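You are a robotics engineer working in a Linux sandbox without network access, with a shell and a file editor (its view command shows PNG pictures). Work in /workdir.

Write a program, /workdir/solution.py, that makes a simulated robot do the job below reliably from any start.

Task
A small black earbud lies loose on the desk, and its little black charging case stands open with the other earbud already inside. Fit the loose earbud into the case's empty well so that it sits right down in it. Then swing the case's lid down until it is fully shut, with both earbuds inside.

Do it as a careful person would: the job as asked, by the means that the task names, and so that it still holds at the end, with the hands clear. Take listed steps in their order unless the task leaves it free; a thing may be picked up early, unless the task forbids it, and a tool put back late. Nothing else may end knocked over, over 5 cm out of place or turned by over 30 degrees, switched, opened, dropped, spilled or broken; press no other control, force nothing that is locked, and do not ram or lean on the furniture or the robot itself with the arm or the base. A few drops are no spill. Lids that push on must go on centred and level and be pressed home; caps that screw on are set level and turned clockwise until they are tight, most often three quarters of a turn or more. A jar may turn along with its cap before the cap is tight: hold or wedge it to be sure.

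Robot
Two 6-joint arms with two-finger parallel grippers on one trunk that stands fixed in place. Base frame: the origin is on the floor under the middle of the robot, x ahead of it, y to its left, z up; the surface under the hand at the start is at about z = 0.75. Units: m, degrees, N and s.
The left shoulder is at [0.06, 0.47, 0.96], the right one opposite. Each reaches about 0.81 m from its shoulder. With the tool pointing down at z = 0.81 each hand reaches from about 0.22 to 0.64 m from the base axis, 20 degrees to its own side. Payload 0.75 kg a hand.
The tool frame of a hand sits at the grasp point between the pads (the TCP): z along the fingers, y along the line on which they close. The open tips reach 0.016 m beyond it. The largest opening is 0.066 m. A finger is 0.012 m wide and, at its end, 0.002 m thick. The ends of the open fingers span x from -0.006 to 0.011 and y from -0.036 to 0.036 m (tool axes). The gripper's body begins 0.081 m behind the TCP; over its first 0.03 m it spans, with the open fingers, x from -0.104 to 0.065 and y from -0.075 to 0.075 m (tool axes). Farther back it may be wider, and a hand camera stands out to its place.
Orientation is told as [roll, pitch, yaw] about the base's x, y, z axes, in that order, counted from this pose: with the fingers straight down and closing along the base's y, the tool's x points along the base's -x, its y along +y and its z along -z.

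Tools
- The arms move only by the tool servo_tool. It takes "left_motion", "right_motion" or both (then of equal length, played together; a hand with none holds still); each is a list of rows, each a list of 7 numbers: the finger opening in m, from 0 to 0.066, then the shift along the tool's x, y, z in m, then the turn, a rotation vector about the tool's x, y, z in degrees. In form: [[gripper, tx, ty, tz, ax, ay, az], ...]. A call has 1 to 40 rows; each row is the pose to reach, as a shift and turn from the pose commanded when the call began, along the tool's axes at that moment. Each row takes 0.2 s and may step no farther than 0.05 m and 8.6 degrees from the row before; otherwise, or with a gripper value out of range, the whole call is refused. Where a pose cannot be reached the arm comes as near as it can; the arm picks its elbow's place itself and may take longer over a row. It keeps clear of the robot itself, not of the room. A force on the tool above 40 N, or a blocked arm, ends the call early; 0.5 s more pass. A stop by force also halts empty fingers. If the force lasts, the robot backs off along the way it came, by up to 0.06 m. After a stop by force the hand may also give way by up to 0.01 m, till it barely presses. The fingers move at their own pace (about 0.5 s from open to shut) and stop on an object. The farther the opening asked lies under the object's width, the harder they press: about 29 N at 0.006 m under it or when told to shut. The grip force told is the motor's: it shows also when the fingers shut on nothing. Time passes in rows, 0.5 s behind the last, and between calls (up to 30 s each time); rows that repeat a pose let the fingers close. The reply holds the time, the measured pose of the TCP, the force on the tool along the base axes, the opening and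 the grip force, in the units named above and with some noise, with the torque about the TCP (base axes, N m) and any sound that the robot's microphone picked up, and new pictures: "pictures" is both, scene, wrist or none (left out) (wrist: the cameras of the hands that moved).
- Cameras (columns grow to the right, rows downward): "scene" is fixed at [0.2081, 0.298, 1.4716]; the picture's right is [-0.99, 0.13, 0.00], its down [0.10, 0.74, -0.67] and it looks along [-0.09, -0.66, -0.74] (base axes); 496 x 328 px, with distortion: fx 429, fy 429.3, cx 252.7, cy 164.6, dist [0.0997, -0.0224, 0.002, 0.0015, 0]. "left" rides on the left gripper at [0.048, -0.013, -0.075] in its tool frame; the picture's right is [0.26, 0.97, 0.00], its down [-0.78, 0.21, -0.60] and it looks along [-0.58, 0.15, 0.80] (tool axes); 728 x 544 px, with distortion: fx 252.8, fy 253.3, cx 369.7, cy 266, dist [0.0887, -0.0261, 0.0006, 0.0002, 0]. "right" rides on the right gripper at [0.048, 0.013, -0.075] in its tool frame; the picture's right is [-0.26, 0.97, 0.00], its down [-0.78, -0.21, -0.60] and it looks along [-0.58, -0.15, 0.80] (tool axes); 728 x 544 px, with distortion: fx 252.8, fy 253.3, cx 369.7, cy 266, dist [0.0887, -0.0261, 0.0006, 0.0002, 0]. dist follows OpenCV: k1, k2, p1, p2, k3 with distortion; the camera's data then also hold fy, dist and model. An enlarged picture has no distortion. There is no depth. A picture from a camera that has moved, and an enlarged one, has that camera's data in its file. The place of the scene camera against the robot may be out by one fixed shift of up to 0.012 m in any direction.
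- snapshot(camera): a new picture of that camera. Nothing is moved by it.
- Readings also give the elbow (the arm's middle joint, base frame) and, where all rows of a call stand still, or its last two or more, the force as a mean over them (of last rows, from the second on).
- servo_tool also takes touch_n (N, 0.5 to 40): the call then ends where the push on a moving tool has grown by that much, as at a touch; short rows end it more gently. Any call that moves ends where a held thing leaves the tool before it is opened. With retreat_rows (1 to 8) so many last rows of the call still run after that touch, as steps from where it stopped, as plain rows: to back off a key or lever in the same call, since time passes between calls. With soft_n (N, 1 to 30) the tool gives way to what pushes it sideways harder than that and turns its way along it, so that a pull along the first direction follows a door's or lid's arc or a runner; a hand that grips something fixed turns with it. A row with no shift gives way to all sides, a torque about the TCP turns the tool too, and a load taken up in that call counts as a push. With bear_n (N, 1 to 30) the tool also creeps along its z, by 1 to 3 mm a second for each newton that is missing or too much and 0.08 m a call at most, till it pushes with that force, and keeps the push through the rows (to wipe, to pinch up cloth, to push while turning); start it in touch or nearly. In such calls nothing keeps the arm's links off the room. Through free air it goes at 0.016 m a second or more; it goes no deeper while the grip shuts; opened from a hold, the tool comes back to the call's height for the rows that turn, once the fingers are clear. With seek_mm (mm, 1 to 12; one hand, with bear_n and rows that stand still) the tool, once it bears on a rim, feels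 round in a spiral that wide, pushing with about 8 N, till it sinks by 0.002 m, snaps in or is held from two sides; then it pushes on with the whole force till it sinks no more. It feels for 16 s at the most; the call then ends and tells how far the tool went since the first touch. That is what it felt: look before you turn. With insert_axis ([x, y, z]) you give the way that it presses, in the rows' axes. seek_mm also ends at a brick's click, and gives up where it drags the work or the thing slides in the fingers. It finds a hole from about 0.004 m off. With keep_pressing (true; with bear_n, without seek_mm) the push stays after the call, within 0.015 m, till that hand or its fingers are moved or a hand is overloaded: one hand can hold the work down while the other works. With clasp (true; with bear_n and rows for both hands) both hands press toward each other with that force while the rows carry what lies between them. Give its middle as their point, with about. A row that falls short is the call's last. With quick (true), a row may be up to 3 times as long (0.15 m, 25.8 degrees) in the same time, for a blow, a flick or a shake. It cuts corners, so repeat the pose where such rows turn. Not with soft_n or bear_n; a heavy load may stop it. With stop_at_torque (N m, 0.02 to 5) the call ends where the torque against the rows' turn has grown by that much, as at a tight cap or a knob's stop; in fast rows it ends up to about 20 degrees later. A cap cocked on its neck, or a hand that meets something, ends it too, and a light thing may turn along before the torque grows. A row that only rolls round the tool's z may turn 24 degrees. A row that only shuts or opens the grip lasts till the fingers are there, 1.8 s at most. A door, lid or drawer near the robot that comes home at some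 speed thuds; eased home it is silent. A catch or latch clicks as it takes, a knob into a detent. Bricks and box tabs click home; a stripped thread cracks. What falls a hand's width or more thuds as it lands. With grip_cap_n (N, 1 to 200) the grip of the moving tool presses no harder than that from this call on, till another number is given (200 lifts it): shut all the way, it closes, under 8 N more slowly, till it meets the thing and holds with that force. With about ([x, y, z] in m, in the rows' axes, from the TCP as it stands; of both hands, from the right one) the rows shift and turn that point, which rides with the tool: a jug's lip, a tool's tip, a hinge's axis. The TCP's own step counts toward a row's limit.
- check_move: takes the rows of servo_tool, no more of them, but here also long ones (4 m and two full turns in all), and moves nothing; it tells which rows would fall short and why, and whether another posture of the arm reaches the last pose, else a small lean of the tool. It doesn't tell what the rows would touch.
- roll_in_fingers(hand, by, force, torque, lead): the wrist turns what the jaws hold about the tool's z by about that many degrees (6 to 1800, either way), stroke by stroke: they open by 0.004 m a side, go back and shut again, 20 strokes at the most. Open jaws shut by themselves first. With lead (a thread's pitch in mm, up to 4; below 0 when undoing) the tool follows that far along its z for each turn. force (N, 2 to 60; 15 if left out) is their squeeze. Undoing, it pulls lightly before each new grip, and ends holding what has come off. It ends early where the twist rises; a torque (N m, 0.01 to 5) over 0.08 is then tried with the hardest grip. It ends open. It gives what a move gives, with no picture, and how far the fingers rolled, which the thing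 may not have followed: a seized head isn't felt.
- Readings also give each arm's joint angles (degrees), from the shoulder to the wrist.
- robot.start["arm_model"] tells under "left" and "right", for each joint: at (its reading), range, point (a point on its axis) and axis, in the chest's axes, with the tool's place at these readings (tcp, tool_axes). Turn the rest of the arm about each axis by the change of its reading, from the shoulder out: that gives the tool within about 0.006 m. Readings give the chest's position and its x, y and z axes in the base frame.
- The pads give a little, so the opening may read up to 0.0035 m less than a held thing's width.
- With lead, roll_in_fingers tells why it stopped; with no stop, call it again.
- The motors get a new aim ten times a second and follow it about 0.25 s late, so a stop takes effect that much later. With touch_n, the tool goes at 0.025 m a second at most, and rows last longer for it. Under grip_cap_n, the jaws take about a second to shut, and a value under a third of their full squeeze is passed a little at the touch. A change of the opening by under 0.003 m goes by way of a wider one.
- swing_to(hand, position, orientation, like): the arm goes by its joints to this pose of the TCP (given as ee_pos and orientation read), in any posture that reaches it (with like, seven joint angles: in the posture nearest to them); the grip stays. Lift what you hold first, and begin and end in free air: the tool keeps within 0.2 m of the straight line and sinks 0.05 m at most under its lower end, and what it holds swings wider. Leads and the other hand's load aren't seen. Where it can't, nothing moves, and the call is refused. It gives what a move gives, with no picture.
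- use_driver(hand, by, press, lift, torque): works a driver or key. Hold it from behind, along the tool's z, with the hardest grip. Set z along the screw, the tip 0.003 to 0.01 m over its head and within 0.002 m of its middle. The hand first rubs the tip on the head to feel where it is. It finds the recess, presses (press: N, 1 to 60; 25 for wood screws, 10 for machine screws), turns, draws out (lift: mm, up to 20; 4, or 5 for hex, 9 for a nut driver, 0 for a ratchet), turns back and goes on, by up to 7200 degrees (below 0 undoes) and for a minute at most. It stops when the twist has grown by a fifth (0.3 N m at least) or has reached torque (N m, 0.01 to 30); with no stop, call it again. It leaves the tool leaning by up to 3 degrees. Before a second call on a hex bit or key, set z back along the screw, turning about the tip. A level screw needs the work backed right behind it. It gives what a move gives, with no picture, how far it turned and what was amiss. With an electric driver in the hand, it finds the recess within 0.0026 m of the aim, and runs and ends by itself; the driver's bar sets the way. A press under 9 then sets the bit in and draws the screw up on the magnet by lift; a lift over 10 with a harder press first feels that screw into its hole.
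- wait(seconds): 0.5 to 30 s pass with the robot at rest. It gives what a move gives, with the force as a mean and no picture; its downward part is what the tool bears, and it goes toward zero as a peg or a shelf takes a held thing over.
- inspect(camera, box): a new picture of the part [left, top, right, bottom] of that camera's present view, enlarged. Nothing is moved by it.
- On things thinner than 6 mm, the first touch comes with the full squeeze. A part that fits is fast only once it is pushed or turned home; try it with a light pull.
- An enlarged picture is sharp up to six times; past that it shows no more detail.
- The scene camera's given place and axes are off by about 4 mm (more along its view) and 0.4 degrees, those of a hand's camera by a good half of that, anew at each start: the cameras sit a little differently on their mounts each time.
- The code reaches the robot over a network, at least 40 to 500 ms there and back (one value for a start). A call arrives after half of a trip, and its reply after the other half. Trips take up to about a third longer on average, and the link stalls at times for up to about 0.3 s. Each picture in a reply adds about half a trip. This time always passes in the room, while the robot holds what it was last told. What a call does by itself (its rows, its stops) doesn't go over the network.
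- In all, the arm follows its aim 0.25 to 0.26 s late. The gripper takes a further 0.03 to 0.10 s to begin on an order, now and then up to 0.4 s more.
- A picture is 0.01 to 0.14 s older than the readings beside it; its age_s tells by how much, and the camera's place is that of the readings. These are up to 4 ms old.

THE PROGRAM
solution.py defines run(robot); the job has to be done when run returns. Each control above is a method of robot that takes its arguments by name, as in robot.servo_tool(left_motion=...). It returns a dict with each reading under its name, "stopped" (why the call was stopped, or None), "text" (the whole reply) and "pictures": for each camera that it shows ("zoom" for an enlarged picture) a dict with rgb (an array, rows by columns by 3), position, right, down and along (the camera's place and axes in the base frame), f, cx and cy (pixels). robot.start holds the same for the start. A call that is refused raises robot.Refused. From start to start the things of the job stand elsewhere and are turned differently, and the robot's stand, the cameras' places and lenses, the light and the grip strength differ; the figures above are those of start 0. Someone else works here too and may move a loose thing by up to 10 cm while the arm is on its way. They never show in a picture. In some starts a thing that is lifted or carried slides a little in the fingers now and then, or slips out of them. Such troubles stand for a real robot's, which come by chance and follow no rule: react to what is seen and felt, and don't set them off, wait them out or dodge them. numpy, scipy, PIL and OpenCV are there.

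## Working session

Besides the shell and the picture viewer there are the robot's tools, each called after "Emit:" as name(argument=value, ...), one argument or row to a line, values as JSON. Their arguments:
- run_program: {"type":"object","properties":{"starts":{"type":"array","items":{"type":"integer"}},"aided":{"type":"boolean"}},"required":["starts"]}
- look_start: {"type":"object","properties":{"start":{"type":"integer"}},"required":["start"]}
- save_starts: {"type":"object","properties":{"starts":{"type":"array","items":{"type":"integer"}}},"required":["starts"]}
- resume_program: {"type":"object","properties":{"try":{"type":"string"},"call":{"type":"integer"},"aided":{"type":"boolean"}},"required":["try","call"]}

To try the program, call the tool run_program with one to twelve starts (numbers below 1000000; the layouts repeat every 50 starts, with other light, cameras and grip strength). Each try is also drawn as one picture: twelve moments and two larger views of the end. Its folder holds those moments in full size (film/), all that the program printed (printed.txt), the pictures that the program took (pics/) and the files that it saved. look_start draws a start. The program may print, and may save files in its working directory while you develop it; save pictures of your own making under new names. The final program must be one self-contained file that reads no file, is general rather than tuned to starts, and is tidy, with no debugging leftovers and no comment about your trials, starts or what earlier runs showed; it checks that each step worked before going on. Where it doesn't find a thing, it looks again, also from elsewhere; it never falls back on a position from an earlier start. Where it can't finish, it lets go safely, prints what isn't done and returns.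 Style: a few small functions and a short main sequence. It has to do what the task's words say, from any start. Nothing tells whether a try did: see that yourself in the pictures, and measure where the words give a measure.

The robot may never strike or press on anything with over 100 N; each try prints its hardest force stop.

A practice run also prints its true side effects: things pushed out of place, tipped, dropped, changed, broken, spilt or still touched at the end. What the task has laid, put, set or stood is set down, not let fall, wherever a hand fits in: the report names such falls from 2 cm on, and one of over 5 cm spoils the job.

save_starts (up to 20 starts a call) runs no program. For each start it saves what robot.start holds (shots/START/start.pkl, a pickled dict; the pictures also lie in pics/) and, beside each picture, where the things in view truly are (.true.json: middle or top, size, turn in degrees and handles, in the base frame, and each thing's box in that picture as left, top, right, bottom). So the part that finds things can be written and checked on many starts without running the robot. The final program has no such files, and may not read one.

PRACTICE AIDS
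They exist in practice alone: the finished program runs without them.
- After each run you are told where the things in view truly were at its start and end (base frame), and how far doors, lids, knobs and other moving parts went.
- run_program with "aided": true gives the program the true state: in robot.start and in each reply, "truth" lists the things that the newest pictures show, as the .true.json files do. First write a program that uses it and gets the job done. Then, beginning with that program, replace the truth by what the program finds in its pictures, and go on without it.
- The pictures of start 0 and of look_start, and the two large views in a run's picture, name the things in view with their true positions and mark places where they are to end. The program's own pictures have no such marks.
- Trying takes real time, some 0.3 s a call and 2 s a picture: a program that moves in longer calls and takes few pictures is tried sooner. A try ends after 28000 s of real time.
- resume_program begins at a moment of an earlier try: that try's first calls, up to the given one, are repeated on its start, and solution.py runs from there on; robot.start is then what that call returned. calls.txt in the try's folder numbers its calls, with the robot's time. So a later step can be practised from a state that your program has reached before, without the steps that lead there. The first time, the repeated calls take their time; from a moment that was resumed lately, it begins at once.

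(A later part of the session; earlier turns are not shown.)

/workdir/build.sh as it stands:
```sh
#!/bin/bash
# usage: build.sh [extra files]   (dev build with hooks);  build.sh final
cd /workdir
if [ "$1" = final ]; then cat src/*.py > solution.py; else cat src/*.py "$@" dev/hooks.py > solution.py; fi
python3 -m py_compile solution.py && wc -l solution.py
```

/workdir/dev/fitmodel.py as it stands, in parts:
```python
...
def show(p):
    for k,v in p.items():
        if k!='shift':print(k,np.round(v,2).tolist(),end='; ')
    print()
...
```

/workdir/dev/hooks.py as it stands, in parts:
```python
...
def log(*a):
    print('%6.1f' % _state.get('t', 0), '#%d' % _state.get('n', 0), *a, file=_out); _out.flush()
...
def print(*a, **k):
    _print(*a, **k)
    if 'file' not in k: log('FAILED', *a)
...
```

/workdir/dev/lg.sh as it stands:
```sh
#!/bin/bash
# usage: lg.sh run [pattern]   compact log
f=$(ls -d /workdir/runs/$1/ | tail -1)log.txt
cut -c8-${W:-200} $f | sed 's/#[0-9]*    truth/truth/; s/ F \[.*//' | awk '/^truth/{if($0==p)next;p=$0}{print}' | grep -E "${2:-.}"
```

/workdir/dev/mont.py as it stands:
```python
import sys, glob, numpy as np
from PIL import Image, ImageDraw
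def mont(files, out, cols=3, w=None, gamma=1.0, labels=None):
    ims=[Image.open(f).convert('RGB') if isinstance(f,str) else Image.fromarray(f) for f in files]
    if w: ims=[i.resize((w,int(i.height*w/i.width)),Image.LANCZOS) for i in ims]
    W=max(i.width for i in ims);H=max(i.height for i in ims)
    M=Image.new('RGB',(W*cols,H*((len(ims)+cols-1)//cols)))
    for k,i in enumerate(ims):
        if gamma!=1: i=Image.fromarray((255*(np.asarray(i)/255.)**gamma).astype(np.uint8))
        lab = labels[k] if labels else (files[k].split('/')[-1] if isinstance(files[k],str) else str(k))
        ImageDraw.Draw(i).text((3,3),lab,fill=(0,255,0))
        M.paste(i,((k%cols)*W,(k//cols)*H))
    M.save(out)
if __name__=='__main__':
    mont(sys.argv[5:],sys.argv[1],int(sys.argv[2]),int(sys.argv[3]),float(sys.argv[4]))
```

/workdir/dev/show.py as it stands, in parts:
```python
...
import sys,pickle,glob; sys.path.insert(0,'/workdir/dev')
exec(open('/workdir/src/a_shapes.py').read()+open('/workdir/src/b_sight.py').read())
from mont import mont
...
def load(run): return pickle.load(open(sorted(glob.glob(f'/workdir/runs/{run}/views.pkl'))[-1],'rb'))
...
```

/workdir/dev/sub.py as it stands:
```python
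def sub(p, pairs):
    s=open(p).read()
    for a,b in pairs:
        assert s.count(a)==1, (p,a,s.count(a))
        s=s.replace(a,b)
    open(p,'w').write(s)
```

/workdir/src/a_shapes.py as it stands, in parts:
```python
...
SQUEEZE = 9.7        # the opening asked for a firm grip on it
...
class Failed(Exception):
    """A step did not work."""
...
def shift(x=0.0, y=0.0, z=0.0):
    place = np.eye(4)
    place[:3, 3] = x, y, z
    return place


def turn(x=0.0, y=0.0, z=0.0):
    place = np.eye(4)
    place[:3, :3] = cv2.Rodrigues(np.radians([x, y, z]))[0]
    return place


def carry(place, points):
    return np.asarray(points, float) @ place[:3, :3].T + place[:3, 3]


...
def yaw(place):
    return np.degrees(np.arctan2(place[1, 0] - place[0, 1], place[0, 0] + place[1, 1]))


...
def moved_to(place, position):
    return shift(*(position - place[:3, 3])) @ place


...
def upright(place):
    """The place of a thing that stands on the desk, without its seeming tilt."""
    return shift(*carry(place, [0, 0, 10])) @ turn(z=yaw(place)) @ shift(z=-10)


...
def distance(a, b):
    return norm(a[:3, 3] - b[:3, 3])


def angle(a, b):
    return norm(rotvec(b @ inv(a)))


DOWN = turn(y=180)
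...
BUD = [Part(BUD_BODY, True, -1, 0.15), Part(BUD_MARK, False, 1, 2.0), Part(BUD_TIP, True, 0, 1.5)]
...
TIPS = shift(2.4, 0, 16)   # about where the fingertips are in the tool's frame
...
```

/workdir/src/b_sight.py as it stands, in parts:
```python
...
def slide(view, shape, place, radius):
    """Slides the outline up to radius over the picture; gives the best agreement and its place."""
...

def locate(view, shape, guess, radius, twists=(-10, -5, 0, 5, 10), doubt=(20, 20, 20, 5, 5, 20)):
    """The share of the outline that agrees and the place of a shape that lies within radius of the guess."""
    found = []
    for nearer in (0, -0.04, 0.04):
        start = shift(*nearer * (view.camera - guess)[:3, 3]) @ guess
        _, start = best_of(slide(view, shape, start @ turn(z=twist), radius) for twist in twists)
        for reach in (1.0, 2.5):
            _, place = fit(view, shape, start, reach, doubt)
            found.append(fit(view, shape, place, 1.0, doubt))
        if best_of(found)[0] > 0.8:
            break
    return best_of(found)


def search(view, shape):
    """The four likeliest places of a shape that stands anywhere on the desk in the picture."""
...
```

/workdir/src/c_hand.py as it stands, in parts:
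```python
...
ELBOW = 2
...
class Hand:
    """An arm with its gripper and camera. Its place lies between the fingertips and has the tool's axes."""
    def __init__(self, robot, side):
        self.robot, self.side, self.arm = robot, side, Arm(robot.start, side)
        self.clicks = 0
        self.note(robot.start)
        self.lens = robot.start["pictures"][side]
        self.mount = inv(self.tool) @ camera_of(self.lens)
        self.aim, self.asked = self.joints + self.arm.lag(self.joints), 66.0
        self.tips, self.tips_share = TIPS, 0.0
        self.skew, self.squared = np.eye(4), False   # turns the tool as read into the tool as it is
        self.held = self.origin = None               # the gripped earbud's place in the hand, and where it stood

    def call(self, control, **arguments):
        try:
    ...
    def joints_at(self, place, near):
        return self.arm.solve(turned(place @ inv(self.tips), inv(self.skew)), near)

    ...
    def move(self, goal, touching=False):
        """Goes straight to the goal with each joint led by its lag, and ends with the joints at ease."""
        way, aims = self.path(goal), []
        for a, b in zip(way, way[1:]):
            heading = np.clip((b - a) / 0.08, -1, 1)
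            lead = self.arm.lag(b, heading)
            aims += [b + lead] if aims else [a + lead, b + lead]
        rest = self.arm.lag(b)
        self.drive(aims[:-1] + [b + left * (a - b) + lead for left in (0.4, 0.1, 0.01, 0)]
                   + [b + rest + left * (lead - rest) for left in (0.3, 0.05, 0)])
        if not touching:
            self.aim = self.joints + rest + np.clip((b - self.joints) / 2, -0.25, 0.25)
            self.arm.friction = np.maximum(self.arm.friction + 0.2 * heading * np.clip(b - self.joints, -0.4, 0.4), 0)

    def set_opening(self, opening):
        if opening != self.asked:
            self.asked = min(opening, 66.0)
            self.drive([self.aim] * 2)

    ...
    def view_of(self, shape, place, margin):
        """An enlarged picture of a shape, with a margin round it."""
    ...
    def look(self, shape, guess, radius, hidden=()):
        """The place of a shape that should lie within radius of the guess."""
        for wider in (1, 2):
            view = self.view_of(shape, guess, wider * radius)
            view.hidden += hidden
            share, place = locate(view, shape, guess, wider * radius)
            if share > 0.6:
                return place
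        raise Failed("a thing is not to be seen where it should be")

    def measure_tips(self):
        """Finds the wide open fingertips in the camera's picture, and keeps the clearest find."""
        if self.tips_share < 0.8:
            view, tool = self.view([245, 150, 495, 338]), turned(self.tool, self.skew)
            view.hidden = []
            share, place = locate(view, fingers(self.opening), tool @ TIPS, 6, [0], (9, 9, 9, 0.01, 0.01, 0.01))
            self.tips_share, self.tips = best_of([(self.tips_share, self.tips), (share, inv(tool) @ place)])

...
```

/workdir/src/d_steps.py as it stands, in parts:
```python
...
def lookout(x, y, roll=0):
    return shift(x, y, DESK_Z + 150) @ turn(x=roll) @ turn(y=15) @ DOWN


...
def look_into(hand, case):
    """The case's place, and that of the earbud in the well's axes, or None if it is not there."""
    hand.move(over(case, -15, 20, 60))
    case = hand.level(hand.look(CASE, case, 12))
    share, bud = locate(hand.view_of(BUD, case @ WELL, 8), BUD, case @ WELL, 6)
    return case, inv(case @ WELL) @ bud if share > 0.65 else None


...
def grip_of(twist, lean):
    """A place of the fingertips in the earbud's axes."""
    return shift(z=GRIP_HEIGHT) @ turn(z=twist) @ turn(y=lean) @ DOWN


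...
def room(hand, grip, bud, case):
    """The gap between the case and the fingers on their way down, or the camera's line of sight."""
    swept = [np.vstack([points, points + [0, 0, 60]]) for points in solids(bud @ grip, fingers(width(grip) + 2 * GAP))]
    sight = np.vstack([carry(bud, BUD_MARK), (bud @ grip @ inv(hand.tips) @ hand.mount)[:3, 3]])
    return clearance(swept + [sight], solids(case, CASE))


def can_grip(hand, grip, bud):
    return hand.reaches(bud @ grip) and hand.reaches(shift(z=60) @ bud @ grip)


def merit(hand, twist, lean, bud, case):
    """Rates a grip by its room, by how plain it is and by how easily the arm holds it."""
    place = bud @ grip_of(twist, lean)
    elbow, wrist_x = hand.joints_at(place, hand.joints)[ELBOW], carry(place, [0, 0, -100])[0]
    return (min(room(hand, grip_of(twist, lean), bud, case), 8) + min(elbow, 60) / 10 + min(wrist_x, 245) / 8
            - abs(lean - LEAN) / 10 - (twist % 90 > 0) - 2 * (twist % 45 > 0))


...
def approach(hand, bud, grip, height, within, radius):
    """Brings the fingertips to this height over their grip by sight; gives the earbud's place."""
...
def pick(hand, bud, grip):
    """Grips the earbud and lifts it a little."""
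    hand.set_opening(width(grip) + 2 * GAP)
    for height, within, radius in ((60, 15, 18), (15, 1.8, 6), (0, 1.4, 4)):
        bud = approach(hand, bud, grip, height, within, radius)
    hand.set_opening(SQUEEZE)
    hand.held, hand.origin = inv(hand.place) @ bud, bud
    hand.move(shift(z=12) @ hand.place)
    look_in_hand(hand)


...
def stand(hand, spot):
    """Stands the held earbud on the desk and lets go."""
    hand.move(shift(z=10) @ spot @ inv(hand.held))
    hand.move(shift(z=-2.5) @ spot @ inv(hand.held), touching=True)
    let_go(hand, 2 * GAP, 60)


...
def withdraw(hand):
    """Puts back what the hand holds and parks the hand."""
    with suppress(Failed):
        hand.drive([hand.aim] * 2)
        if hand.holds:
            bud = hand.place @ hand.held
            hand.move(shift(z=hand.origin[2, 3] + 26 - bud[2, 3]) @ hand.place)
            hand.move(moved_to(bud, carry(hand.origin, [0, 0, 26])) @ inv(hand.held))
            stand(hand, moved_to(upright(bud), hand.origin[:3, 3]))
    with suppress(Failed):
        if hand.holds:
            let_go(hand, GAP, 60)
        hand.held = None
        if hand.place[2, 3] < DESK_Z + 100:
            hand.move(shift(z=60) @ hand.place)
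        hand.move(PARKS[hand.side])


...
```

```bash
cd /workdir; W=150 dev/lg.sh 028_start222 | sed -n '/^#17 other/,/^#47 /p' | cut -c1-140; W=150 dev/lg.sh 028_start217 | sed -n '/^#19 other/,/^#29 /p' | cut -c1-140; python3 dev/show.py 028_start222 3 420 19 20 21 22 23 24; cp /tmp/m.png /tmp/m1.png;  python3 dev/show.py 028_start217 3 420 17 19 20 21 22 23
```

```text
#17 other grip right ('[242.3 83.0 748.3 | yaw -46.8 tilt 12.0]', 'room 133.5')
#18 opening 32.04163056034262 -> 32.0 0.1 [271.2 -30.0 901.3 | yaw -0.3 tilt 15.0]
#19 move r [242.3 83.0 808.3 | yaw -46.8 tilt 12.0] d 149.1 err [ 1.79  0.58 -2.28] [-0.15 -0.36  0.05]
#20 locate v17 3 share 0.96 [238.8 83.3 742.0 | -0.4 0.9 -1.7] vs guess [-3.5 0.2 -0.4 | -0.4 0.9 0.1]
#21 move r [239.8 83.7 762.9 | yaw -46.7 tilt 12.0] d 43.4 err [-1.01 -1.28 -1.39] [-0.46  0.07 -0.03]
#22 locate v18 3 share 0.98 [239.2 83.0 742.4 | 0.5 -0.2 -1.7] vs guess [-0.6 -0.7 0.5 | 0.5 -0.2 0.0]
#23 move r [239.0 82.8 748.4 | yaw -46.7 tilt 12.0] d 13.4 err [ 0.77  0.54 -1.49] [0.03 0.22 0.04]
#24 locate v19 3 share 0.97 [239.2 82.7 742.2 | 0.2 -0.3 -1.7] vs guess [0.1 -0.1 -0.2 | 0.2 -0.3 0.0]
#25 move r [239.1 82.6 748.2 | yaw -46.7 tilt 12.0] d 1.6 err [ 0.7  -0.84 -4.15] [-0.12  0.02 -0.04]
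#26 locate v20 3 share 0.97 [238.9 82.6 742.5 | 0.1 -0.0 -1.7] vs guess [-0.2 0.0 0.3 | 0.1 -0.0 0.0]
#27 move r [238.9 82.6 748.5 | yaw -46.7 tilt 12.0] d 4.2 err [-0.97 -0.69 -0.84] [-0.25  0.1   0.04]
#28 locate v21 3 share 0.97 [239.1 82.4 742.5 | -0.0 -0.0 -1.7] vs guess [0.2 -0.2 -0.1 | -0.0 -0.0 -0.0]
#29 opening 9.7 -> 22.5 25.7 [238.0 82.5 749.4 | yaw -46.5 tilt 11.9]
#30 move r [238.0 82.5 761.4 | yaw -46.5 tilt 11.9] d 12.0 err [-0.22 -0.82 -3.1 ] [-0.07  0.07  0.02]
#31 locate v22 3 share 0.93 [237.8 81.4 752.7 | -0.1 0.3 -1.1] vs guess [-1.1 -0.2 1.3 | -0.1 0.3 0.5]
#31 held [-1.5 -0.1 5.3 | 65.1 155.9 6.6]
#32 check 8 rows every row is in reach
#33 move r [302.3 -52.7 764.0 | yaw -46.5 tilt 11.9] d 149.3 err [-1.71  0.76  0.72] [ 0.24  0.17 -0.12]
#36 move r [302.7 -52.8 764.0 | yaw -135.3 tilt 11.8] d 2.5 err [-0.4   0.6   2.18] [ 0.07 -0.11  0.15]
#37 locate v23 3 share 0.47 [311.6 -57.6 779.0 | -1.5 -43.9 -112.3] vs guess [5.2 9.5 18.4 | 25.3 -27.4 -26.2]
#38 locate v24 3 share 0.36 [316.8 -58.9 797.9 | -2.7 -21.5 -76.6] vs guess [6.5 14.9 37.2 | 12.2 -16.0 12.2]
#38 FAILED Trouble: a thing is not to be seen where it should be
#40 move r [302.5 -52.0 774.0 | yaw -135.2 tilt 11.9] d 7.4 err [ 0.42  0.48 -0.13] [-0.07 -0.07 -0.02]
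#41 move r [239.4 82.6 774.0 | yaw -135.2 tilt 11.9] d 148.5 err [0.11 0.6  5.32] [ 0.49 -0.07 -0.15]
#42 move r [239.4 82.6 758.0 | yaw -135.2 tilt 11.8] d 21.3 err [1.61 0.24 0.48] [ 0.08 -0.25 -0.02]
#43 move r [239.4 82.6 745.5 | yaw -135.2 tilt 11.8] d 13.1 err [0.93 1.6  8.92] [ 0.56 -0.04  0.08]
#44 opening 23.0 -> 23.2 0.2 [240.0 84.3 754.4 | yaw -135.2 tilt 12.2]
#45 move r [240.0 84.3 814.4 | yaw -135.2 tilt 12.2] d 60.0 err [ -1.67  -4.62 -12.87] [-1.62  0.5   0.08]
#46 move r [238.3 79.7 861.5 | yaw -135.1 tilt 10.7] d 60.0 err [-1.05  0.11 -2.03] [-0.28  0.14 -0.01]
#48 move r [300.0 -330.0 970.0 | yaw 0.0 tilt 0.0] d 429.1 err [-1.26 -0.21  0.19] [0.38 0.19 0.03]
#50 move l [300.0 250.0 970.0 | yaw 0.0 tilt 0.0] d 1.6 err [-1.48  0.38 -1.59] [0.3 0.3 0.2]
#51 move r [270.0 -190.0 900.0 | yaw 0.0 tilt 15.0] d 159.4 err [-0.06 -0.38  0.13] [-0.08  0.09  0.12]
#52 opening 66 -> 65.9 0.0 [270.3 -190.6 900.1 | yaw 0.1 tilt 15.0]
#53 search v25 5 2.6s 0.49 [281.7 -154.4 750.0 | -0.0 -0.0 -90.0] 0.46 [281.7 -154.4 750.0 | 0.0 0.0 90.0] 0.41 [368.8 -194.7 750.0 | 0.0 0.
#53 locate v26 6 share 0.85 [282.0 -154.6 744.7 | -0.7 -0.4 -90.0] vs guess [0.2 0.4 -5.3 | -0.2 -0.7 -0.0]
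#53 locate v27 6 share 0.64 [284.9 -154.8 745.8 | -8.5 -5.9 89.8] vs guess [-0.5 -3.3 -4.2 | -9.2 1.6 0.0]
#53 locate v28 6 share 0.39 [357.9 -192.8 770.9 | -5.2 4.2 84.6] vs guess [1.9 10.8 20.9 | -0.6 6.0 -5.3]
#53 locate v29 6 share 0.51 [362.1 -193.3 763.7 | -0.0 -2.2 -93.0] vs guess [-1.4 -6.7 13.7 | 1.4 -1.4 -3.0]
#54 locate v30 6 share 0.83 [282.7 -154.6 744.7 | -0.1 -0.8 -90.2] vs guess [-0.1 0.7 0.0 | 0.7 0.2 -0.1]
#55 move r [301.8 -138.4 804.9 | yaw -0.2 tilt 6.0] d 113.7 err [ 0.37 -0.64  0.35] [-0.13  0.1   0.14]
#56 locate v31 6 share 0.84 [282.1 -152.3 744.6 | 0.3 0.5 -89.9] vs guess [-1.0 0.3 -0.4 | -0.1 0.5 0.2]
#57 locate v32 3 share 0.36 [281.1 -136.1 795.8 | 3.4 -34.2 -83.1] vs guess [-1.7 -1.1 47.2 | 24.3 -19.8 4.4]
#57 in well None
#58 move r [270.0 -30.0 900.0 | yaw 0.0 tilt 15.0] d 148.2 err [-0.47 -1.24 -1.96] [-0.35  0.12 -0.11]
#58 opening 66 -> 65.9 0.1 [269.5 -31.2 898.0 | yaw -0.2 tilt 15.1]
#59 search v33 3 2.7s 0.79 [243.8 75.3 750.0 | 0.0 0.0 -45.0] 0.57 [277.4 -29.8 750.0 | -0.0 -0.0 -90.0] 0.55 [243.0 74.0 750.0 | 0.0 0.0 45
#59 locate v34 3 share 0.96 [242.5 78.2 742.9 | -0.1 -0.0 -46.1] vs guess [-3.0 1.1 -7.1 | -0.1 -0.1 -1.1]
#59 locate v35 3 share 0.54 [276.1 -29.0 748.9 | -3.6 0.7 -85.6] vs guess [-0.8 -1.4 -1.1 | -2.7 -1.9 4.4]
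#59 locate v36 3 share 0.64 [241.7 80.3 733.8 | 4.9 -0.3 41.7] vs guess [3.5 5.3 -16.2 | 4.4 -2.1 -3.2]
#59 locate v37 3 share 0.96 [242.5 78.2 742.9 | -0.1 0.0 -46.1] vs guess [-0.1 2.8 -7.1 | -0.1 0.0 -46.1]
#60 locate v38 3 share 0.99 [242.5 78.4 742.3 | -0.5 -0.2 -45.5] vs guess [-0.1 0.2 -0.6 | -0.3 -0.3 0.6]
#61 opening 26.0 -> 25.9 0.0 [269.8 -30.9 898.2 | yaw -0.1 tilt 15.0]
#61 opening 26.0 -> 25.9 0.0 [269.8 -30.9 898.2 | yaw -0.1 tilt 15.0]
#62 check 3 rows every row is in reach
#62 other grip right ('[242.5 79.6 749.0 | yaw -45.5 tilt 12.0]', 'room 130.7')
#62 opening 26.0 -> 25.9 0.0 [269.8 -30.9 898.2 | yaw -0.1 tilt 15.0]
#63 move r [242.5 79.6 809.0 | yaw -45.5 tilt 12.0] d 144.6 err [1.65 0.48 0.97] [-0.04 -0.31 -0.04]
#64 locate v39 3 share 0.99 [239.0 79.6 741.6 | -0.5 0.5 -45.5] vs guess [-2.5 -2.5 -1.3 | -0.6 0.3 0.1]
#65 move r [239.7 79.9 762.6 | yaw -45.5 tilt 12.0] d 47.5 err [-0.17 -0.12  0.22] [-0.08  0.02 -0.07]
#66 locate v40 3 share 0.98 [239.4 79.0 742.3 | 0.6 0.1 -45.4] vs guess [0.5 -0.8 0.7 | 0.5 0.4 0.1]
#67 move r [239.4 78.7 748.2 | yaw -45.4 tilt 12.0] d 14.8 err [-0.13  0.01 -2.76] [-0.27  0.14  0.31]
#68 locate v41 3 share 0.97 [239.2 78.7 742.3 | 0.3 -0.1 -45.3] vs guess [-0.1 -0.1 0.1 | 0.3 0.1 0.1]
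#69 move r [239.2 78.6 748.3 | yaw -45.3 tilt 12.0] d 2.7 err [ 0.01 -1.05 -1.23] [-0.13  0.07 -0.08]
#70 locate v42 3 share 0.98 [239.3 78.7 742.5 | 0.1 0.0 -45.2] vs guess [-0.0 0.2 0.2 | 0.1 0.1 0.0]
#71 opening 9.7 -> 17.3 18.3 [239.2 78.0 748.4 | yaw -45.4 tilt 11.9]
#72 move r [239.2 78.0 760.4 | yaw -45.4 tilt 11.9] d 12.0 err [ 0.84 -0.5  -2.93] [-0.28 -0.14  0.12]
#73 locate v43 3 share 0.99 [239.5 77.8 752.4 | -0.1 -0.2 -45.1] vs guess [-0.2 -0.7 0.8 | 0.1 0.1 0.0]
#73 held [-0.5 -0.0 5.0 | 0.2 168.2 -0.4]
#74 check 3 rows every row is in reach
#75 move r [302.6 -53.2 763.5 | yaw -45.2 tilt 11.6] d 145.1 err [-0.04  0.39  1.06] [ 0.26 -0.01 -0.16]
#76 move r [302.2 -53.4 763.5 | yaw -90.1 tilt 11.8] d 1.2 err [-1.53  0.43  0.09] [ 0.16  0.19 -0.02]
#77 locate v44 3 share 0.97 [300.6 -51.7 757.0 | -0.6 -0.1 -90.0] vs guess [-0.7 -0.0 -1.6 | -0.2 -0.6 -0.0]
#77 held [-1.0 -0.0 6.9 | 0.1 167.6 -0.2]
#78 move r [302.2 -53.3 759.4 | yaw -90.0 tilt 12.4] d 4.9 err [0.33 2.05 3.28] [ 0.35 -0.17  0.11]
#79 move r [302.2 -53.3 746.9 | yaw -90.0 tilt 12.4] d 15.9 err [0.84 0.99 4.49] [ 0.44 -0.17  0.01]
#80 opening 25.3 -> 25.0 0.1 [303.2 -52.0 751.2 | yaw -90.0 tilt 13.0]
#81 move r [303.2 -52.0 811.2 | yaw -90.0 tilt 13.0] d 60.0 err [-0.88  0.13 -1.98] [0.1  0.19 0.14]
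#82 move r [302.2 -137.8 804.6 | yaw 0.1 tilt 6.0] d 86.1 err [0.23 0.32 1.05] [ 0.36 -0.02 -0.19]
#83 locate v45 6 share 0.83 [282.4 -153.1 744.4 | -0.1 -0.2 -90.0] vs guess [0.3 0.3 -0.2 | 0.1 -0.2 -0.0]
#84 locate v46 3 share 0.35 [281.3 -136.1 795.4 | 4.2 -33.2 -82.4] vs guess [-1.9 -1.0 47.0 | 24.1 -18.8 5.2]
#84 in well None
#85 move r [270.0 -30.0 900.0 | yaw 0.0 tilt 15.0] d 147.1 err [-0.54 -1.16  2.62] [-0.1   0.03 -0.08]
#86 opening 66 -> 66.0 0.0 [269.6 -31.1 903.0 | yaw 0.0 tilt 15.0]
#87 search v47 3 3.7s 0.85 [305.5 -53.6 750.0 | -0.0 -0.0 -90.0] 0.58 [277.8 -29.9 750.0 | -0.0 -0.0 -90.0] 0.54 [306.0 -53.4 750.0 | -0.0 -
#87 locate v48 3 share 0.95 [307.5 -54.1 745.2 | -1.5 -0.5 -89.4] vs guess [0.6 2.0 -4.8 | -0.7 -1.3 0.6]
#87 locate v49 3 share 0.51 [276.7 -29.3 749.9 | -2.5 0.9 -84.7] vs guess [-0.7 -1.0 -0.1 | -2.2 -1.1 5.3]
#87 locate v50 3 share 0.69 [302.6 -52.1 767.5 | 1.7 1.5 -179.5] vs guess [3.0 -2.1 17.5 | -0.8 1.2 -14.5]
#87 locate v51 3 share 0.60 [307.6 -54.1 744.1 | 4.3 3.5 87.6] vs guess [-0.2 -0.6 -5.9 | 5.0 -0.5 -2.3]
#88 locate v52 3 share 0.97 [308.2 -54.0 743.3 | 0.3 -0.0 -90.3] vs guess [-0.2 0.7 -1.9 | 0.9 1.5 -0.9]
#89 opening 26.0 -> 26.1 0.0 [269.8 -30.8 903.1 | yaw -0.0 tilt 15.1]
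#90 check 2 rows every row is in reach
#91 opening 24.0 -> 24.1 0.1 [269.8 -30.8 903.1 | yaw -0.0 tilt 15.1]
#92 move r [307.8 -54.5 809.3 | yaw -0.3 tilt 6.0] d 104.0 err [ 0.87  0.02 -1.07] [-0.08 -0.12 -0.05]
#93 locate v53 3 share 0.99 [307.8 -53.1 744.0 | 0.4 0.2 -90.2] vs guess [-1.3 0.0 0.7 | 0.1 0.4 0.1]
#94 move r [307.7 -53.6 765.0 | yaw -0.2 tilt 6.0] d 43.3 err [ 0.35 -0.63 -1.31] [-0.27 -0.04  0.09]
#95 locate v54 3 share 0.99 [307.5 -53.8 744.0 | -0.1 -0.1 -90.1] vs guess [0.2 -0.2 0.0 | 0.0 -0.1 0.0]
#96 move r [307.5 -53.8 750.0 | yaw -0.1 tilt 6.0] d 13.9 err [0.65 0.73 1.07] [-0.01 -0.14 -0.08]
#97 locate v55 3 share 0.98 [307.5 -54.0 744.0 | -0.2 -0.1 -90.1] vs guess [0.3 -0.0 0.0 | -0.1 -0.1 -0.0]
#98 move r [307.5 -54.0 750.0 | yaw -0.1 tilt 6.0] d 1.6 err [-1.12 -0.81 -0.54] [-0.1   0.11  0.06]
#99 locate v56 3 share 0.99 [307.8 -53.5 744.1 | -0.1 -0.1 -90.3] vs guess [-0.5 0.3 0.1 | -0.0 -0.1 -0.1]
#100 move r [307.8 -53.4 750.1 | yaw -0.3 tilt 6.0] d 1.9 err [-0.87 -0.1  -0.51] [-0.11  0.19 -0.3 ]
#101 locate v57 3 share 0.99 [307.2 -53.6 744.1 | -0.2 -0.0 -90.2] vs guess [0.1 -0.6 0.0 | -0.1 -0.1 0.0]
#102 opening 9.7 -> 15.100000000000001 21.3 [307.1 -53.3 749.7 | yaw -0.6 tilt 6.0]
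#103 move r [307.1 -53.3 761.7 | yaw -0.6 tilt 6.0] d 12.0 err [ 1.1  -0.74 -1.82] [-0.1  -0.3   0.11]
#104 locate v58 3 share 0.98 [308.5 -54.4 754.6 | 0.1 0.1 -90.1] vs guess [0.1 0.1 0.3 | -0.3 0.2 -0.0]
#104 held [-0.8 -0.0 5.6 | -124.0 124.8 -6.6]
#105 move r [296.1 -90.9 776.0 | yaw -0.5 tilt 5.7] d 41.6 err [-1.31  0.39 -0.55] [0.11 0.17 0.14]
#106 move r [296.1 -90.9 776.0 | yaw -0.3 tilt 5.8] d 1.5 err [ 0.72 -0.09  0.55] [ 0.05  0.02 -0.03]
#107 locate v59 3 share 0.95 [297.3 -91.3 771.2 | 0.1 -0.0 -90.4] vs guess [0.2 0.3 0.2 | 0.1 0.0 -0.4]
#107 held [-0.7 -0.0 5.6 | -124.4 124.5 -6.7]
#108 locate v60 6 share 0.82 [282.3 -152.8 744.5 | 0.2 0.3 -89.8] vs guess [-0.2 -0.1 0.1 | -0.1 0.3 0.2]
#109 move r [282.0 -102.9 776.3 | yaw 0.2 tilt 5.8] d 19.2 err [-0.11  0.36 -1.64] [-0.1   0.03 -0.07]
#110 move r [282.1 -137.9 776.3 | yaw 0.2 tilt 5.8] d 35.4 err [-0.02 -0.34 -0.65] [ 0.2  -0.07 -0.11]
#111 locate v61 6 share 0.92 [282.5 -153.2 744.7 | -0.0 -0.7 -89.9] vs guess [0.2 0.1 -0.0 | 0.5 -0.5 -0.1]
#112 locate v62 3 share 0.96 [282.5 -138.5 770.4 | 0.5 -0.0 -89.9] vs guess [0.1 0.1 0.1 | 0.5 -0.1 0.0]
#112 held [-0.9 -0.0 5.6 | -124.1 124.2 -7.2]
#112 off [0.7 0.3 21.8 | 0.3 0.3 0.1]
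#113 move r [281.9 -137.8 766.2 | yaw 0.0 tilt 6.4] d 9.8 err [-0.6  -0.11  2.88] [ 0.05  0.01 -0.  ]
#114 locate v63 6 share 0.93 [282.3 -153.1 744.5 | -0.1 -0.3 -89.9] vs guess [0.3 0.2 -0.1 | 0.1 -0.2 0.0]
#115 locate v64 3 share 0.97 [282.0 -138.0 763.7 | 0.1 0.2 -89.9] vs guess [-0.2 0.2 0.1 | 0.1 0.0 -0.0]
#115 held [-0.9 -0.0 5.5 | -124.1 124.1 -7.2]
#115 off [0.0 -0.2 15.3 | -0.0 0.2 -0.0]
#116 move r [282.0 -137.9 755.9 | yaw 0.1 tilt 6.4] d 13.4 err [-0.44  0.16  0.41] [-0.07  0.06  0.02]
#117 locate v65 6 share 0.91 [282.6 -152.9 744.3 | 0.1 -0.0 -89.9] vs guess [-0.0 0.4 -0.1 | 0.1 0.1 0.0]
#118 locate v66 3 share 0.96 [282.1 -138.4 751.1 | -0.3 0.0 -89.8] vs guess [-0.1 0.1 0.1 | -0.1 -0.0 0.0]
#118 held [-0.8 -0.0 5.5 | -124.2 124.2 -7.1]
#118 off [0.5 -0.4 2.7 | -0.2 -0.2 0.1]
#119 opening 18.6 -> 19.0 0.1 [281.5 -137.3 756.8 | yaw 0.2 tilt 6.6]
#120 move r [281.5 -137.3 786.8 | yaw 0.2 tilt 6.6] d 30.0 err [-0.1   0.96  0.89] [ 0.2  -0.    0.08]
#121 move r [302.5 -137.9 804.4 | yaw 0.1 tilt 6.0] d 26.9 err [-0.28 -0.79 -0.57] [ 0.03  0.16 -0.07]
#122 locate v67 6 share 0.84 [282.0 -151.4 744.5 | -0.3 0.5 -90.1] vs guess [-1.6 -0.5 0.1 | -0.5 0.2 -0.2]
#123 locate v68 3 share 0.93 [282.4 -137.6 748.1 | 0.4 1.0 -90.2] vs guess [1.0 -0.2 -0.2 | -0.4 0.9 -0.1]
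#123 in well 1 [1.0 -0.2 -0.2 | -0.4 0.9 -0.1]
#124 opening 12 -> 12.1 0.1 [303.2 -138.8 804.0 | yaw 0.0 tilt 5.6]
#125 move r [332.5 -151.6 806.4 | yaw -0.1 tilt 6.0] d 32.1 err [0.24 0.38 0.33] [0.03 0.09 0.46]
#126 move r [330.5 -151.6 786.4 | yaw -0.1 tilt 6.0] d 20.5 err [2.12 1.3  0.2 ] [ 0.32 -0.2   0.03]
#127 move r [319.9 -151.6 788.5 | yaw -0.1 tilt 6.0] d 12.9 err [-0.98  0.21 -0.75] [ 0.12  0.1  -0.05]
#128 move r [314.4 -151.6 791.1 | yaw -0.1 tilt 6.0] d 5.7 err [ 0.15 -0.43 -0.12] [-0.28 -0.1  -0.01]
#129 move r [306.4 -151.6 792.6 | yaw -0.1 tilt 6.0] d 8.3 err [ 0.65  0.03 -0.75] [-0.09 -0.1  -0.23]
#130 move r [297.3 -151.5 791.6 | yaw -0.1 tilt 6.0] d 9.8 err [-0.69  0.67  0.84] [ 0.12  0.1  -0.15]
#131 move r [288.9 -151.5 787.9 | yaw -0.1 tilt 6.0] d 9.0 err [-0.03 -0.78  0.81] [ 0.02  0.1  -0.14]
#132 move r [282.1 -151.5 781.7 | yaw -0.1 tilt 6.0] d 9.7 err [0.27 0.76 0.45] [-0.08 -0.2   0.07]
#133 SOUND heard: click | 'click'
#133 move r [276.9 -151.5 771.8 | yaw -0.1 tilt 6.0] d 11.7 err [2.55 1.07 4.33] [ 0.02 -0.41  0.15]
#134 move r [279.4 -150.4 811.2 | yaw 0.0 tilt 5.6] d 35.0 err [-0.7  -0.34 -1.1 ] [-0.1  -0.    0.11]
#135 move r [292.5 -151.5 814.4 | yaw -0.1 tilt 6.0] d 14.5 err [-1.21 -0.36  0.12] [-0.18 -0.11  0.18]
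#136 locate v69 1 share 0.88 [276.6 -151.4 746.6 | 1.2 0.2 -90.0] vs guess [-0.1 -5.9 2.3 | 0.7 0.9 0.1]
#138 move r [291.4 -151.9 874.6 | yaw 0.0 tilt 5.9] d 60.0 err [-0.33 -0.97  0.31] [-0.2   0.1   0.12]
#139 move r [300.0 -330.0 970.0 | yaw 0.0 tilt 0.0] d 201.2 err [-0.99  0.34 -0.32] [ 0.52 -0.01  0.03]
#19 other grip right ('[244.1 -177.9 742.1 | yaw -178.1 tilt 0.0]', 'room 7.9')
#19 opening 26.0 -> 25.9 0.1 [264.5 -187.5 901.0 | yaw 0.1 tilt 15.2]
#21 move r [244.1 -177.9 802.1 | yaw -178.1 tilt 0.0] d 101.4 err [-0.23  0.31  0.46] [ 0.27  0.1  -0.09]
#22 locate v18 3 share 0.23 [241.8 -173.3 754.0 | -21.5 3.9 177.4] vs guess [2.1 -4.7 17.9 | 2.7 13.8 -3.2]
#23 locate v19 3 share 0.63 [211.8 -185.0 747.0 | -9.3 -6.8 -175.0] vs guess [32.5 6.0 10.8 | 4.3 -6.1 2.8]
#24 move r [217.4 -180.6 810.5 | yaw -175.3 tilt 0.0] d 28.9 err [ 0.68 -0.36  1.56] [ 0.26 -0.14  0.11]
#25 locate v20 3 share 0.48 [229.2 -196.9 762.1 | 45.3 -24.4 -158.4] vs guess [-10.5 17.2 17.6 | 18.2 30.8 9.2]
#26 locate v21 3 share 0.61 [213.0 -194.7 728.5 | 6.3 -0.8 -175.4] vs guess [5.5 13.8 -16.0 | 0.7 4.1 -0.2]
#27 move r [207.7 -194.2 794.8 | yaw -175.5 tilt 0.0] d 24.3 err [0.95 0.93 0.04] [-0.03 -0.22  0.2 ]
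#28 locate v22 3 share 0.45 [209.7 -208.5 737.3 | -2.3 -24.7 -170.7] vs guess [-0.9 14.4 8.5 | 16.4 -2.2 3.1]
#29 locate v23 3 share 0.57 [207.3 -206.3 728.9 | -3.2 -6.8 -171.1] vs guess [1.3 12.0 0.1 | 4.5 -2.3 4.3]
```

View /tmp/m1.png

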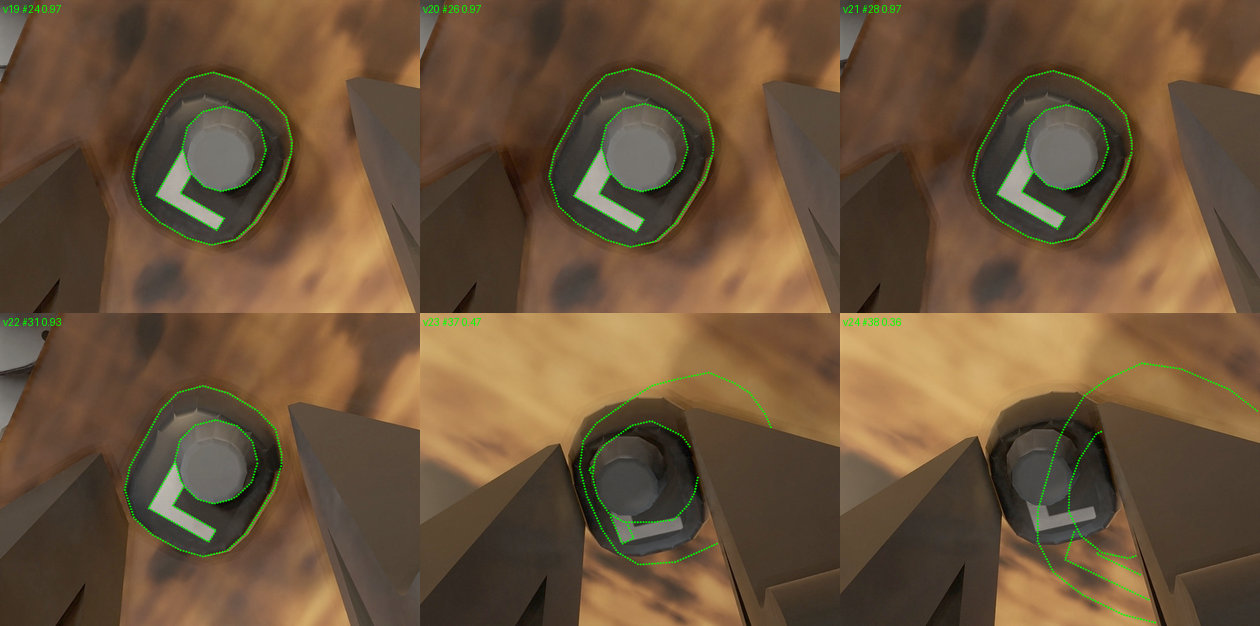

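View /tmp/m.png

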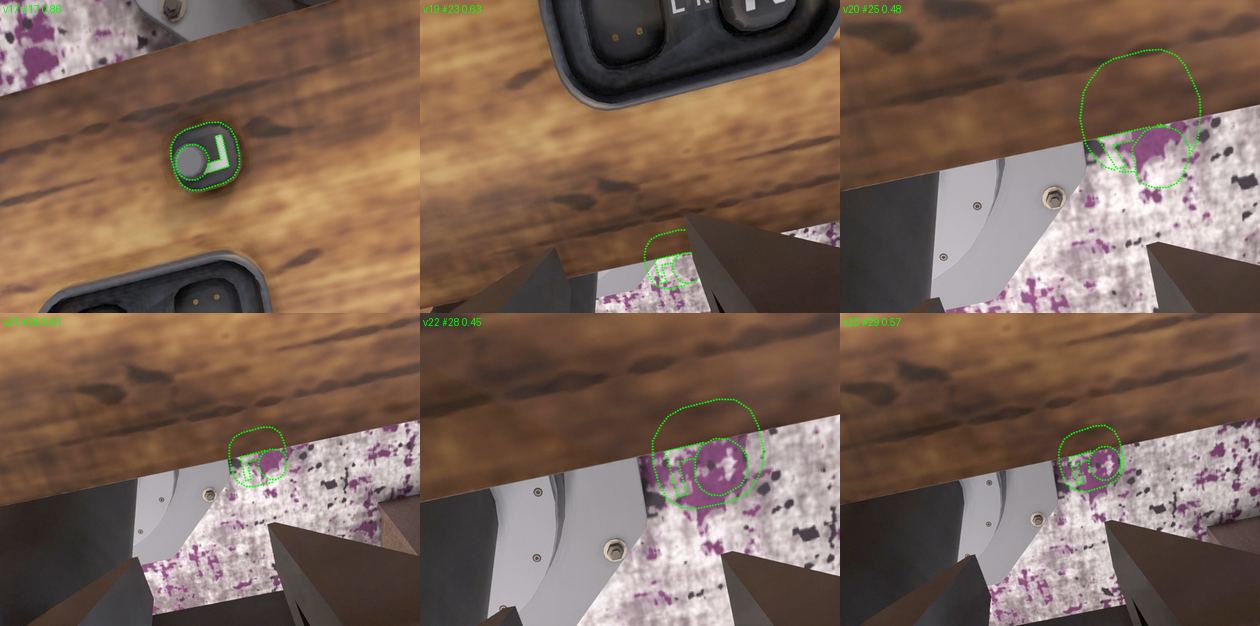

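```bash
cd /workdir; cat > dev/merits.py <<'E'
import sys,pickle,glob
exec(open('/workdir/dev/show.py').read().split("if __name__")[0])
exec(open('/workdir/src/c_hand.py').read()); exec(open('/workdir/src/d_steps.py').read())
st=pickle.load(open(sorted(glob.glob('/workdir/shots/*/start.pkl'))[0],'rb'))
class R: start=st
h=Hand(R,'right'); h.joints=h.joints_at(lookout(270,-30),h.joints)
case=shift(280,-150,750)@turn(z=-90)
for x,y,a in [(239,85,-1),(313,82,60),(262,78,175),(322,-104,-1),(305,83,-46),(240,-177+50,-178)]:
    bud=shift(x,y,750)@turn(z=a)
    ch=[(t,l) for t in range(0,360,15) for l in (0,12,-12,24,-24) if can_grip(h,grip_of(t,l),bud)]
    m=sorted([(merit(h,t,l,bud,case),t,l) for t,l in ch],reverse=True)
    def d(e):
        p=bud@grip_of(e[1],e[2]); return '%.1f t%d l%d yaw%.0f el%.0f wx%.0f rm%.0f'%(*e,yaw(p@DOWN),h.joints_at(p,h.joints)[ELBOW],carry(p,[0,0,-100])[0],room(h,grip_of(e[1],e[2]),bud,case))
    print((x,y,a)); print('  best',*[d(e)+' |' for e in m[:2]]); print('  square',*[d(e)+' |' for e in m if e[1]%90==0][:3])
E
python3 dev/merits.py
```

```text
(239, 85, -1)
  best 43.2 t270 l12 yaw-91 el66 wx239 rm158 | 42.5 t315 l12 yaw-46 el55 wx253 rm133 |
  square 43.2 t270 l12 yaw-91 el66 wx239 rm158 | 42.0 t90 l-12 yaw89 el64 wx239 rm139 | 42.0 t270 l24 yaw-91 el81 wx238 rm146 |
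(313, 82, 60)
  best 42.2 t0 l-12 yaw60 el54 wx303 rm140 | 42.0 t225 l12 yaw-75 el50 wx318 rm146 |
  square 42.2 t0 l-12 yaw60 el54 wx303 rm140 | 41.6 t0 l-24 yaw60 el72 wx293 rm128 |
(262, 78, 175)
  best 43.0 t45 l12 yaw-140 el64 wx246 rm118 | 42.8 t270 l-12 yaw85 el64 wx260 rm135 |
  square 42.8 t270 l-12 yaw85 el64 wx260 rm135 | 42.8 t90 l24 yaw-95 el81 wx258 rm137 | 42.4 t0 l12 yaw175 el49 wx241 rm137 |
(322, -104, -1)
  best 43.0 t45 l12 yaw44 el81 wx337 rm8 | 42.8 t90 l24 yaw89 el70 wx323 rm10 |
  square 42.8 t90 l24 yaw89 el70 wx323 rm10 | 41.6 t270 l-24 yaw-91 el72 wx323 rm10 | 38.9 t90 l12 yaw89 el83 wx322 rm3 |
(305, 83, -46)
  best 43.6 t270 l12 yaw-136 el55 wx290 rm129 | 42.8 t270 l24 yaw-136 el72 wx276 rm120 |
  square 43.6 t270 l12 yaw-136 el55 wx290 rm129 | 42.8 t270 l24 yaw-136 el72 wx276 rm120 | 42.1 t90 l-12 yaw44 el53 wx290 rm130 |
(240, -127, -178)
  best 43.7 t180 l12 yaw2 el105 wx261 rm8 | 43.4 t180 l0 yaw2 el111 wx240 rm12 |
  square 43.7 t180 l12 yaw2 el105 wx261 rm8 | 43.4 t180 l0 yaw2 el111 wx240 rm12 | 43.4 t0 l0 yaw-178 el112 wx240 rm13 |
```

```bash
cd /workdir; cat > /tmp/d.py <<'E'
import glob,re,numpy as np
out=[]
for f in sorted(glob.glob('runs/02[2-8]*/log.txt')):
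    L=open(f).read().split('\n')
    for i,l in enumerate(L):
        m=re.search(r'move [rl] \[\S+ \S+ (\S+) ',l)
        if m and 795<float(m.group(1))<826 and float(re.search(r' d (\S+)',l).group(1))>70:
            for l2 in L[i+1:i+3]:
                m2=re.search(r'locate v\d+ 3 share (\S+) .* vs guess \[(\S+) (\S+) (\S+) \| (\S+) (\S+) (\S+)\]',l2)
                if m2 and float(m2.group(1))>0.75 and 'locate' not in L[i+1][:0]: out.append((np.hypot(float(m2.group(2)),float(m2.group(3))),abs(float(m2.group(7))),f[5:18])); break
                if 'locate' in l2: break
print(len(out)); print([('%.0f'%a,'%.0f'%b,c) for a,b,c in sorted(out)[::-1][:10]]); print(np.percentile([o[1] for o in out],[50,90,100]))
E
python3 /tmp/d.py
```

```text
76
[('11', '0', '022_start59/l'), ('9', '2', '023_start29/l'), ('9', '0', '028_start203/'), ('8', '1', '024_start127/'), ('8', '1', '022_start52/l'), ('7', '2', '027_start170/'), ('7', '0', '028_start205/'), ('7', '1', '026_start168/'), ('7', '0', '023_start29/l'), ('6', '1', '027_start134/')]
[0.4  1.25 2.4 ]
```

```bash
cd /workdir; cat > /tmp/e.py <<'E'
exec(open('/workdir/dev/sub.py').read())
sub('/workdir/src/c_hand.py',[
("""        for wider in (1, 2):
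            view = self.view_of(shape, guess, wider * radius)
            view.hidden += hidden
            share, place = locate(view, shape, guess, wider * radius)
            if share > 0.6:
                return place
        raise Failed("a thing is not to be seen where it should be")
""","""        for within, twist in ((radius, 10), (2 * radius, 50)):
            view = self.view_of(shape, guess, within)
            view.hidden += hidden
            share, place = locate(view, shape, guess, within, twist)
            if share > (0.75 if shape is BUD else 0.6):
                return place
        raise Failed(f"the {'earbud' if shape is BUD else 'case'} is not to be seen as and where it should be")
"""),
("tool @ TIPS, 6, [0], (9,","tool @ TIPS, 6, 0, (9,"),
("""        self.held = self.origin = None               # the gripped earbud's place in the hand, and where it stood
""","""        self.held = self.origin = None               # the gripped earbud's place in the hand, and where it stood
        self.trail = []                              # the places that the hand has gone to since it gripped
"""),
("""        if not touching:
            self.aim =""","""        if not touching:
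            self.trail.append(goal)
            self.aim ="""),
])
sub('/workdir/src/b_sight.py',[
("twists=(-10, -5, 0, 5, 10), doubt","twist=10, doubt"),
("a shape that lies within radius of the guess","a shape within radius and twist of the guess"),
("slide(view, shape, start @ turn(z=twist), radius) for twist in twists)","slide(view, shape, start @ turn(z=by), radius) for by in range(-twist, twist + 1, 5))"),
])
sub('/workdir/src/d_steps.py',[
("- (twist % 90 > 0) - 2 *","- 3 * (twist % 90 > 0) - 2 *"),
("""    for height, within, radius in ((60, 15, 18), (15, 1.8, 6), (0, 1.4, 4)):
        bud = approach(hand, bud, grip, height, within, radius)
    hand.set_opening(SQUEEZE)
    hand.held, hand.origin = inv(hand.place) @ bud, bud
""","""    planned = bud
    for height, within, radius in ((60, 15, 18), (15, 1.8, 6), (0, 1.4, 4)):
        bud = approach(hand, bud, grip, height, within, radius)
        if distance(bud, planned) > 22 or angle(bud, planned) > 12:
            raise Failed("the earbud has been moved")
    hand.set_opening(SQUEEZE)
    hand.held, hand.origin, hand.trail = inv(hand.place) @ bud, bud, []
"""),
("""            bud = hand.place @ hand.held
            hand.move(shift(z=hand.origin[2, 3] + 26 - bud[2, 3]) @ hand.place)
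            hand.move(moved_to(bud, carry(hand.origin, [0, 0, 26])) @ inv(hand.held))
            stand(hand, moved_to(upright(bud), hand.origin[:3, 3]))
""","""            for place in hand.trail[::-1]:
                hand.move(place)
            stand(hand, moved_to(upright(hand.place @ hand.held), hand.origin[:3, 3]))
"""),
("Puts back what the hand holds and parks the hand.","Takes what the hand holds back the way it came, and parks the hand."),
("if share > 0.65 else None","if share > 0.7 else None"),
])
E
python3 /tmp/e.py; grep -n "twists" src/*.py dev/hooks.py
```

```text
(no output)
```

```bash
cd /workdir; cat > dev/fail.py <<'E'

_merit = merit
def merit(hand, twist, lean, bud, case): return _merit(hand, twist, lean, bud, case) + 6 * (twist % 90 == 45)
_let_go = let_go
_once = []
def let_go(hand, wider, rise):
    if wider == 3.5 and not _once:
        _once.append(1); raise Failed('staged')
    _let_go(hand, wider, rise)
E
./build.sh dev/fail.py
```

```text
927 solution.py
```

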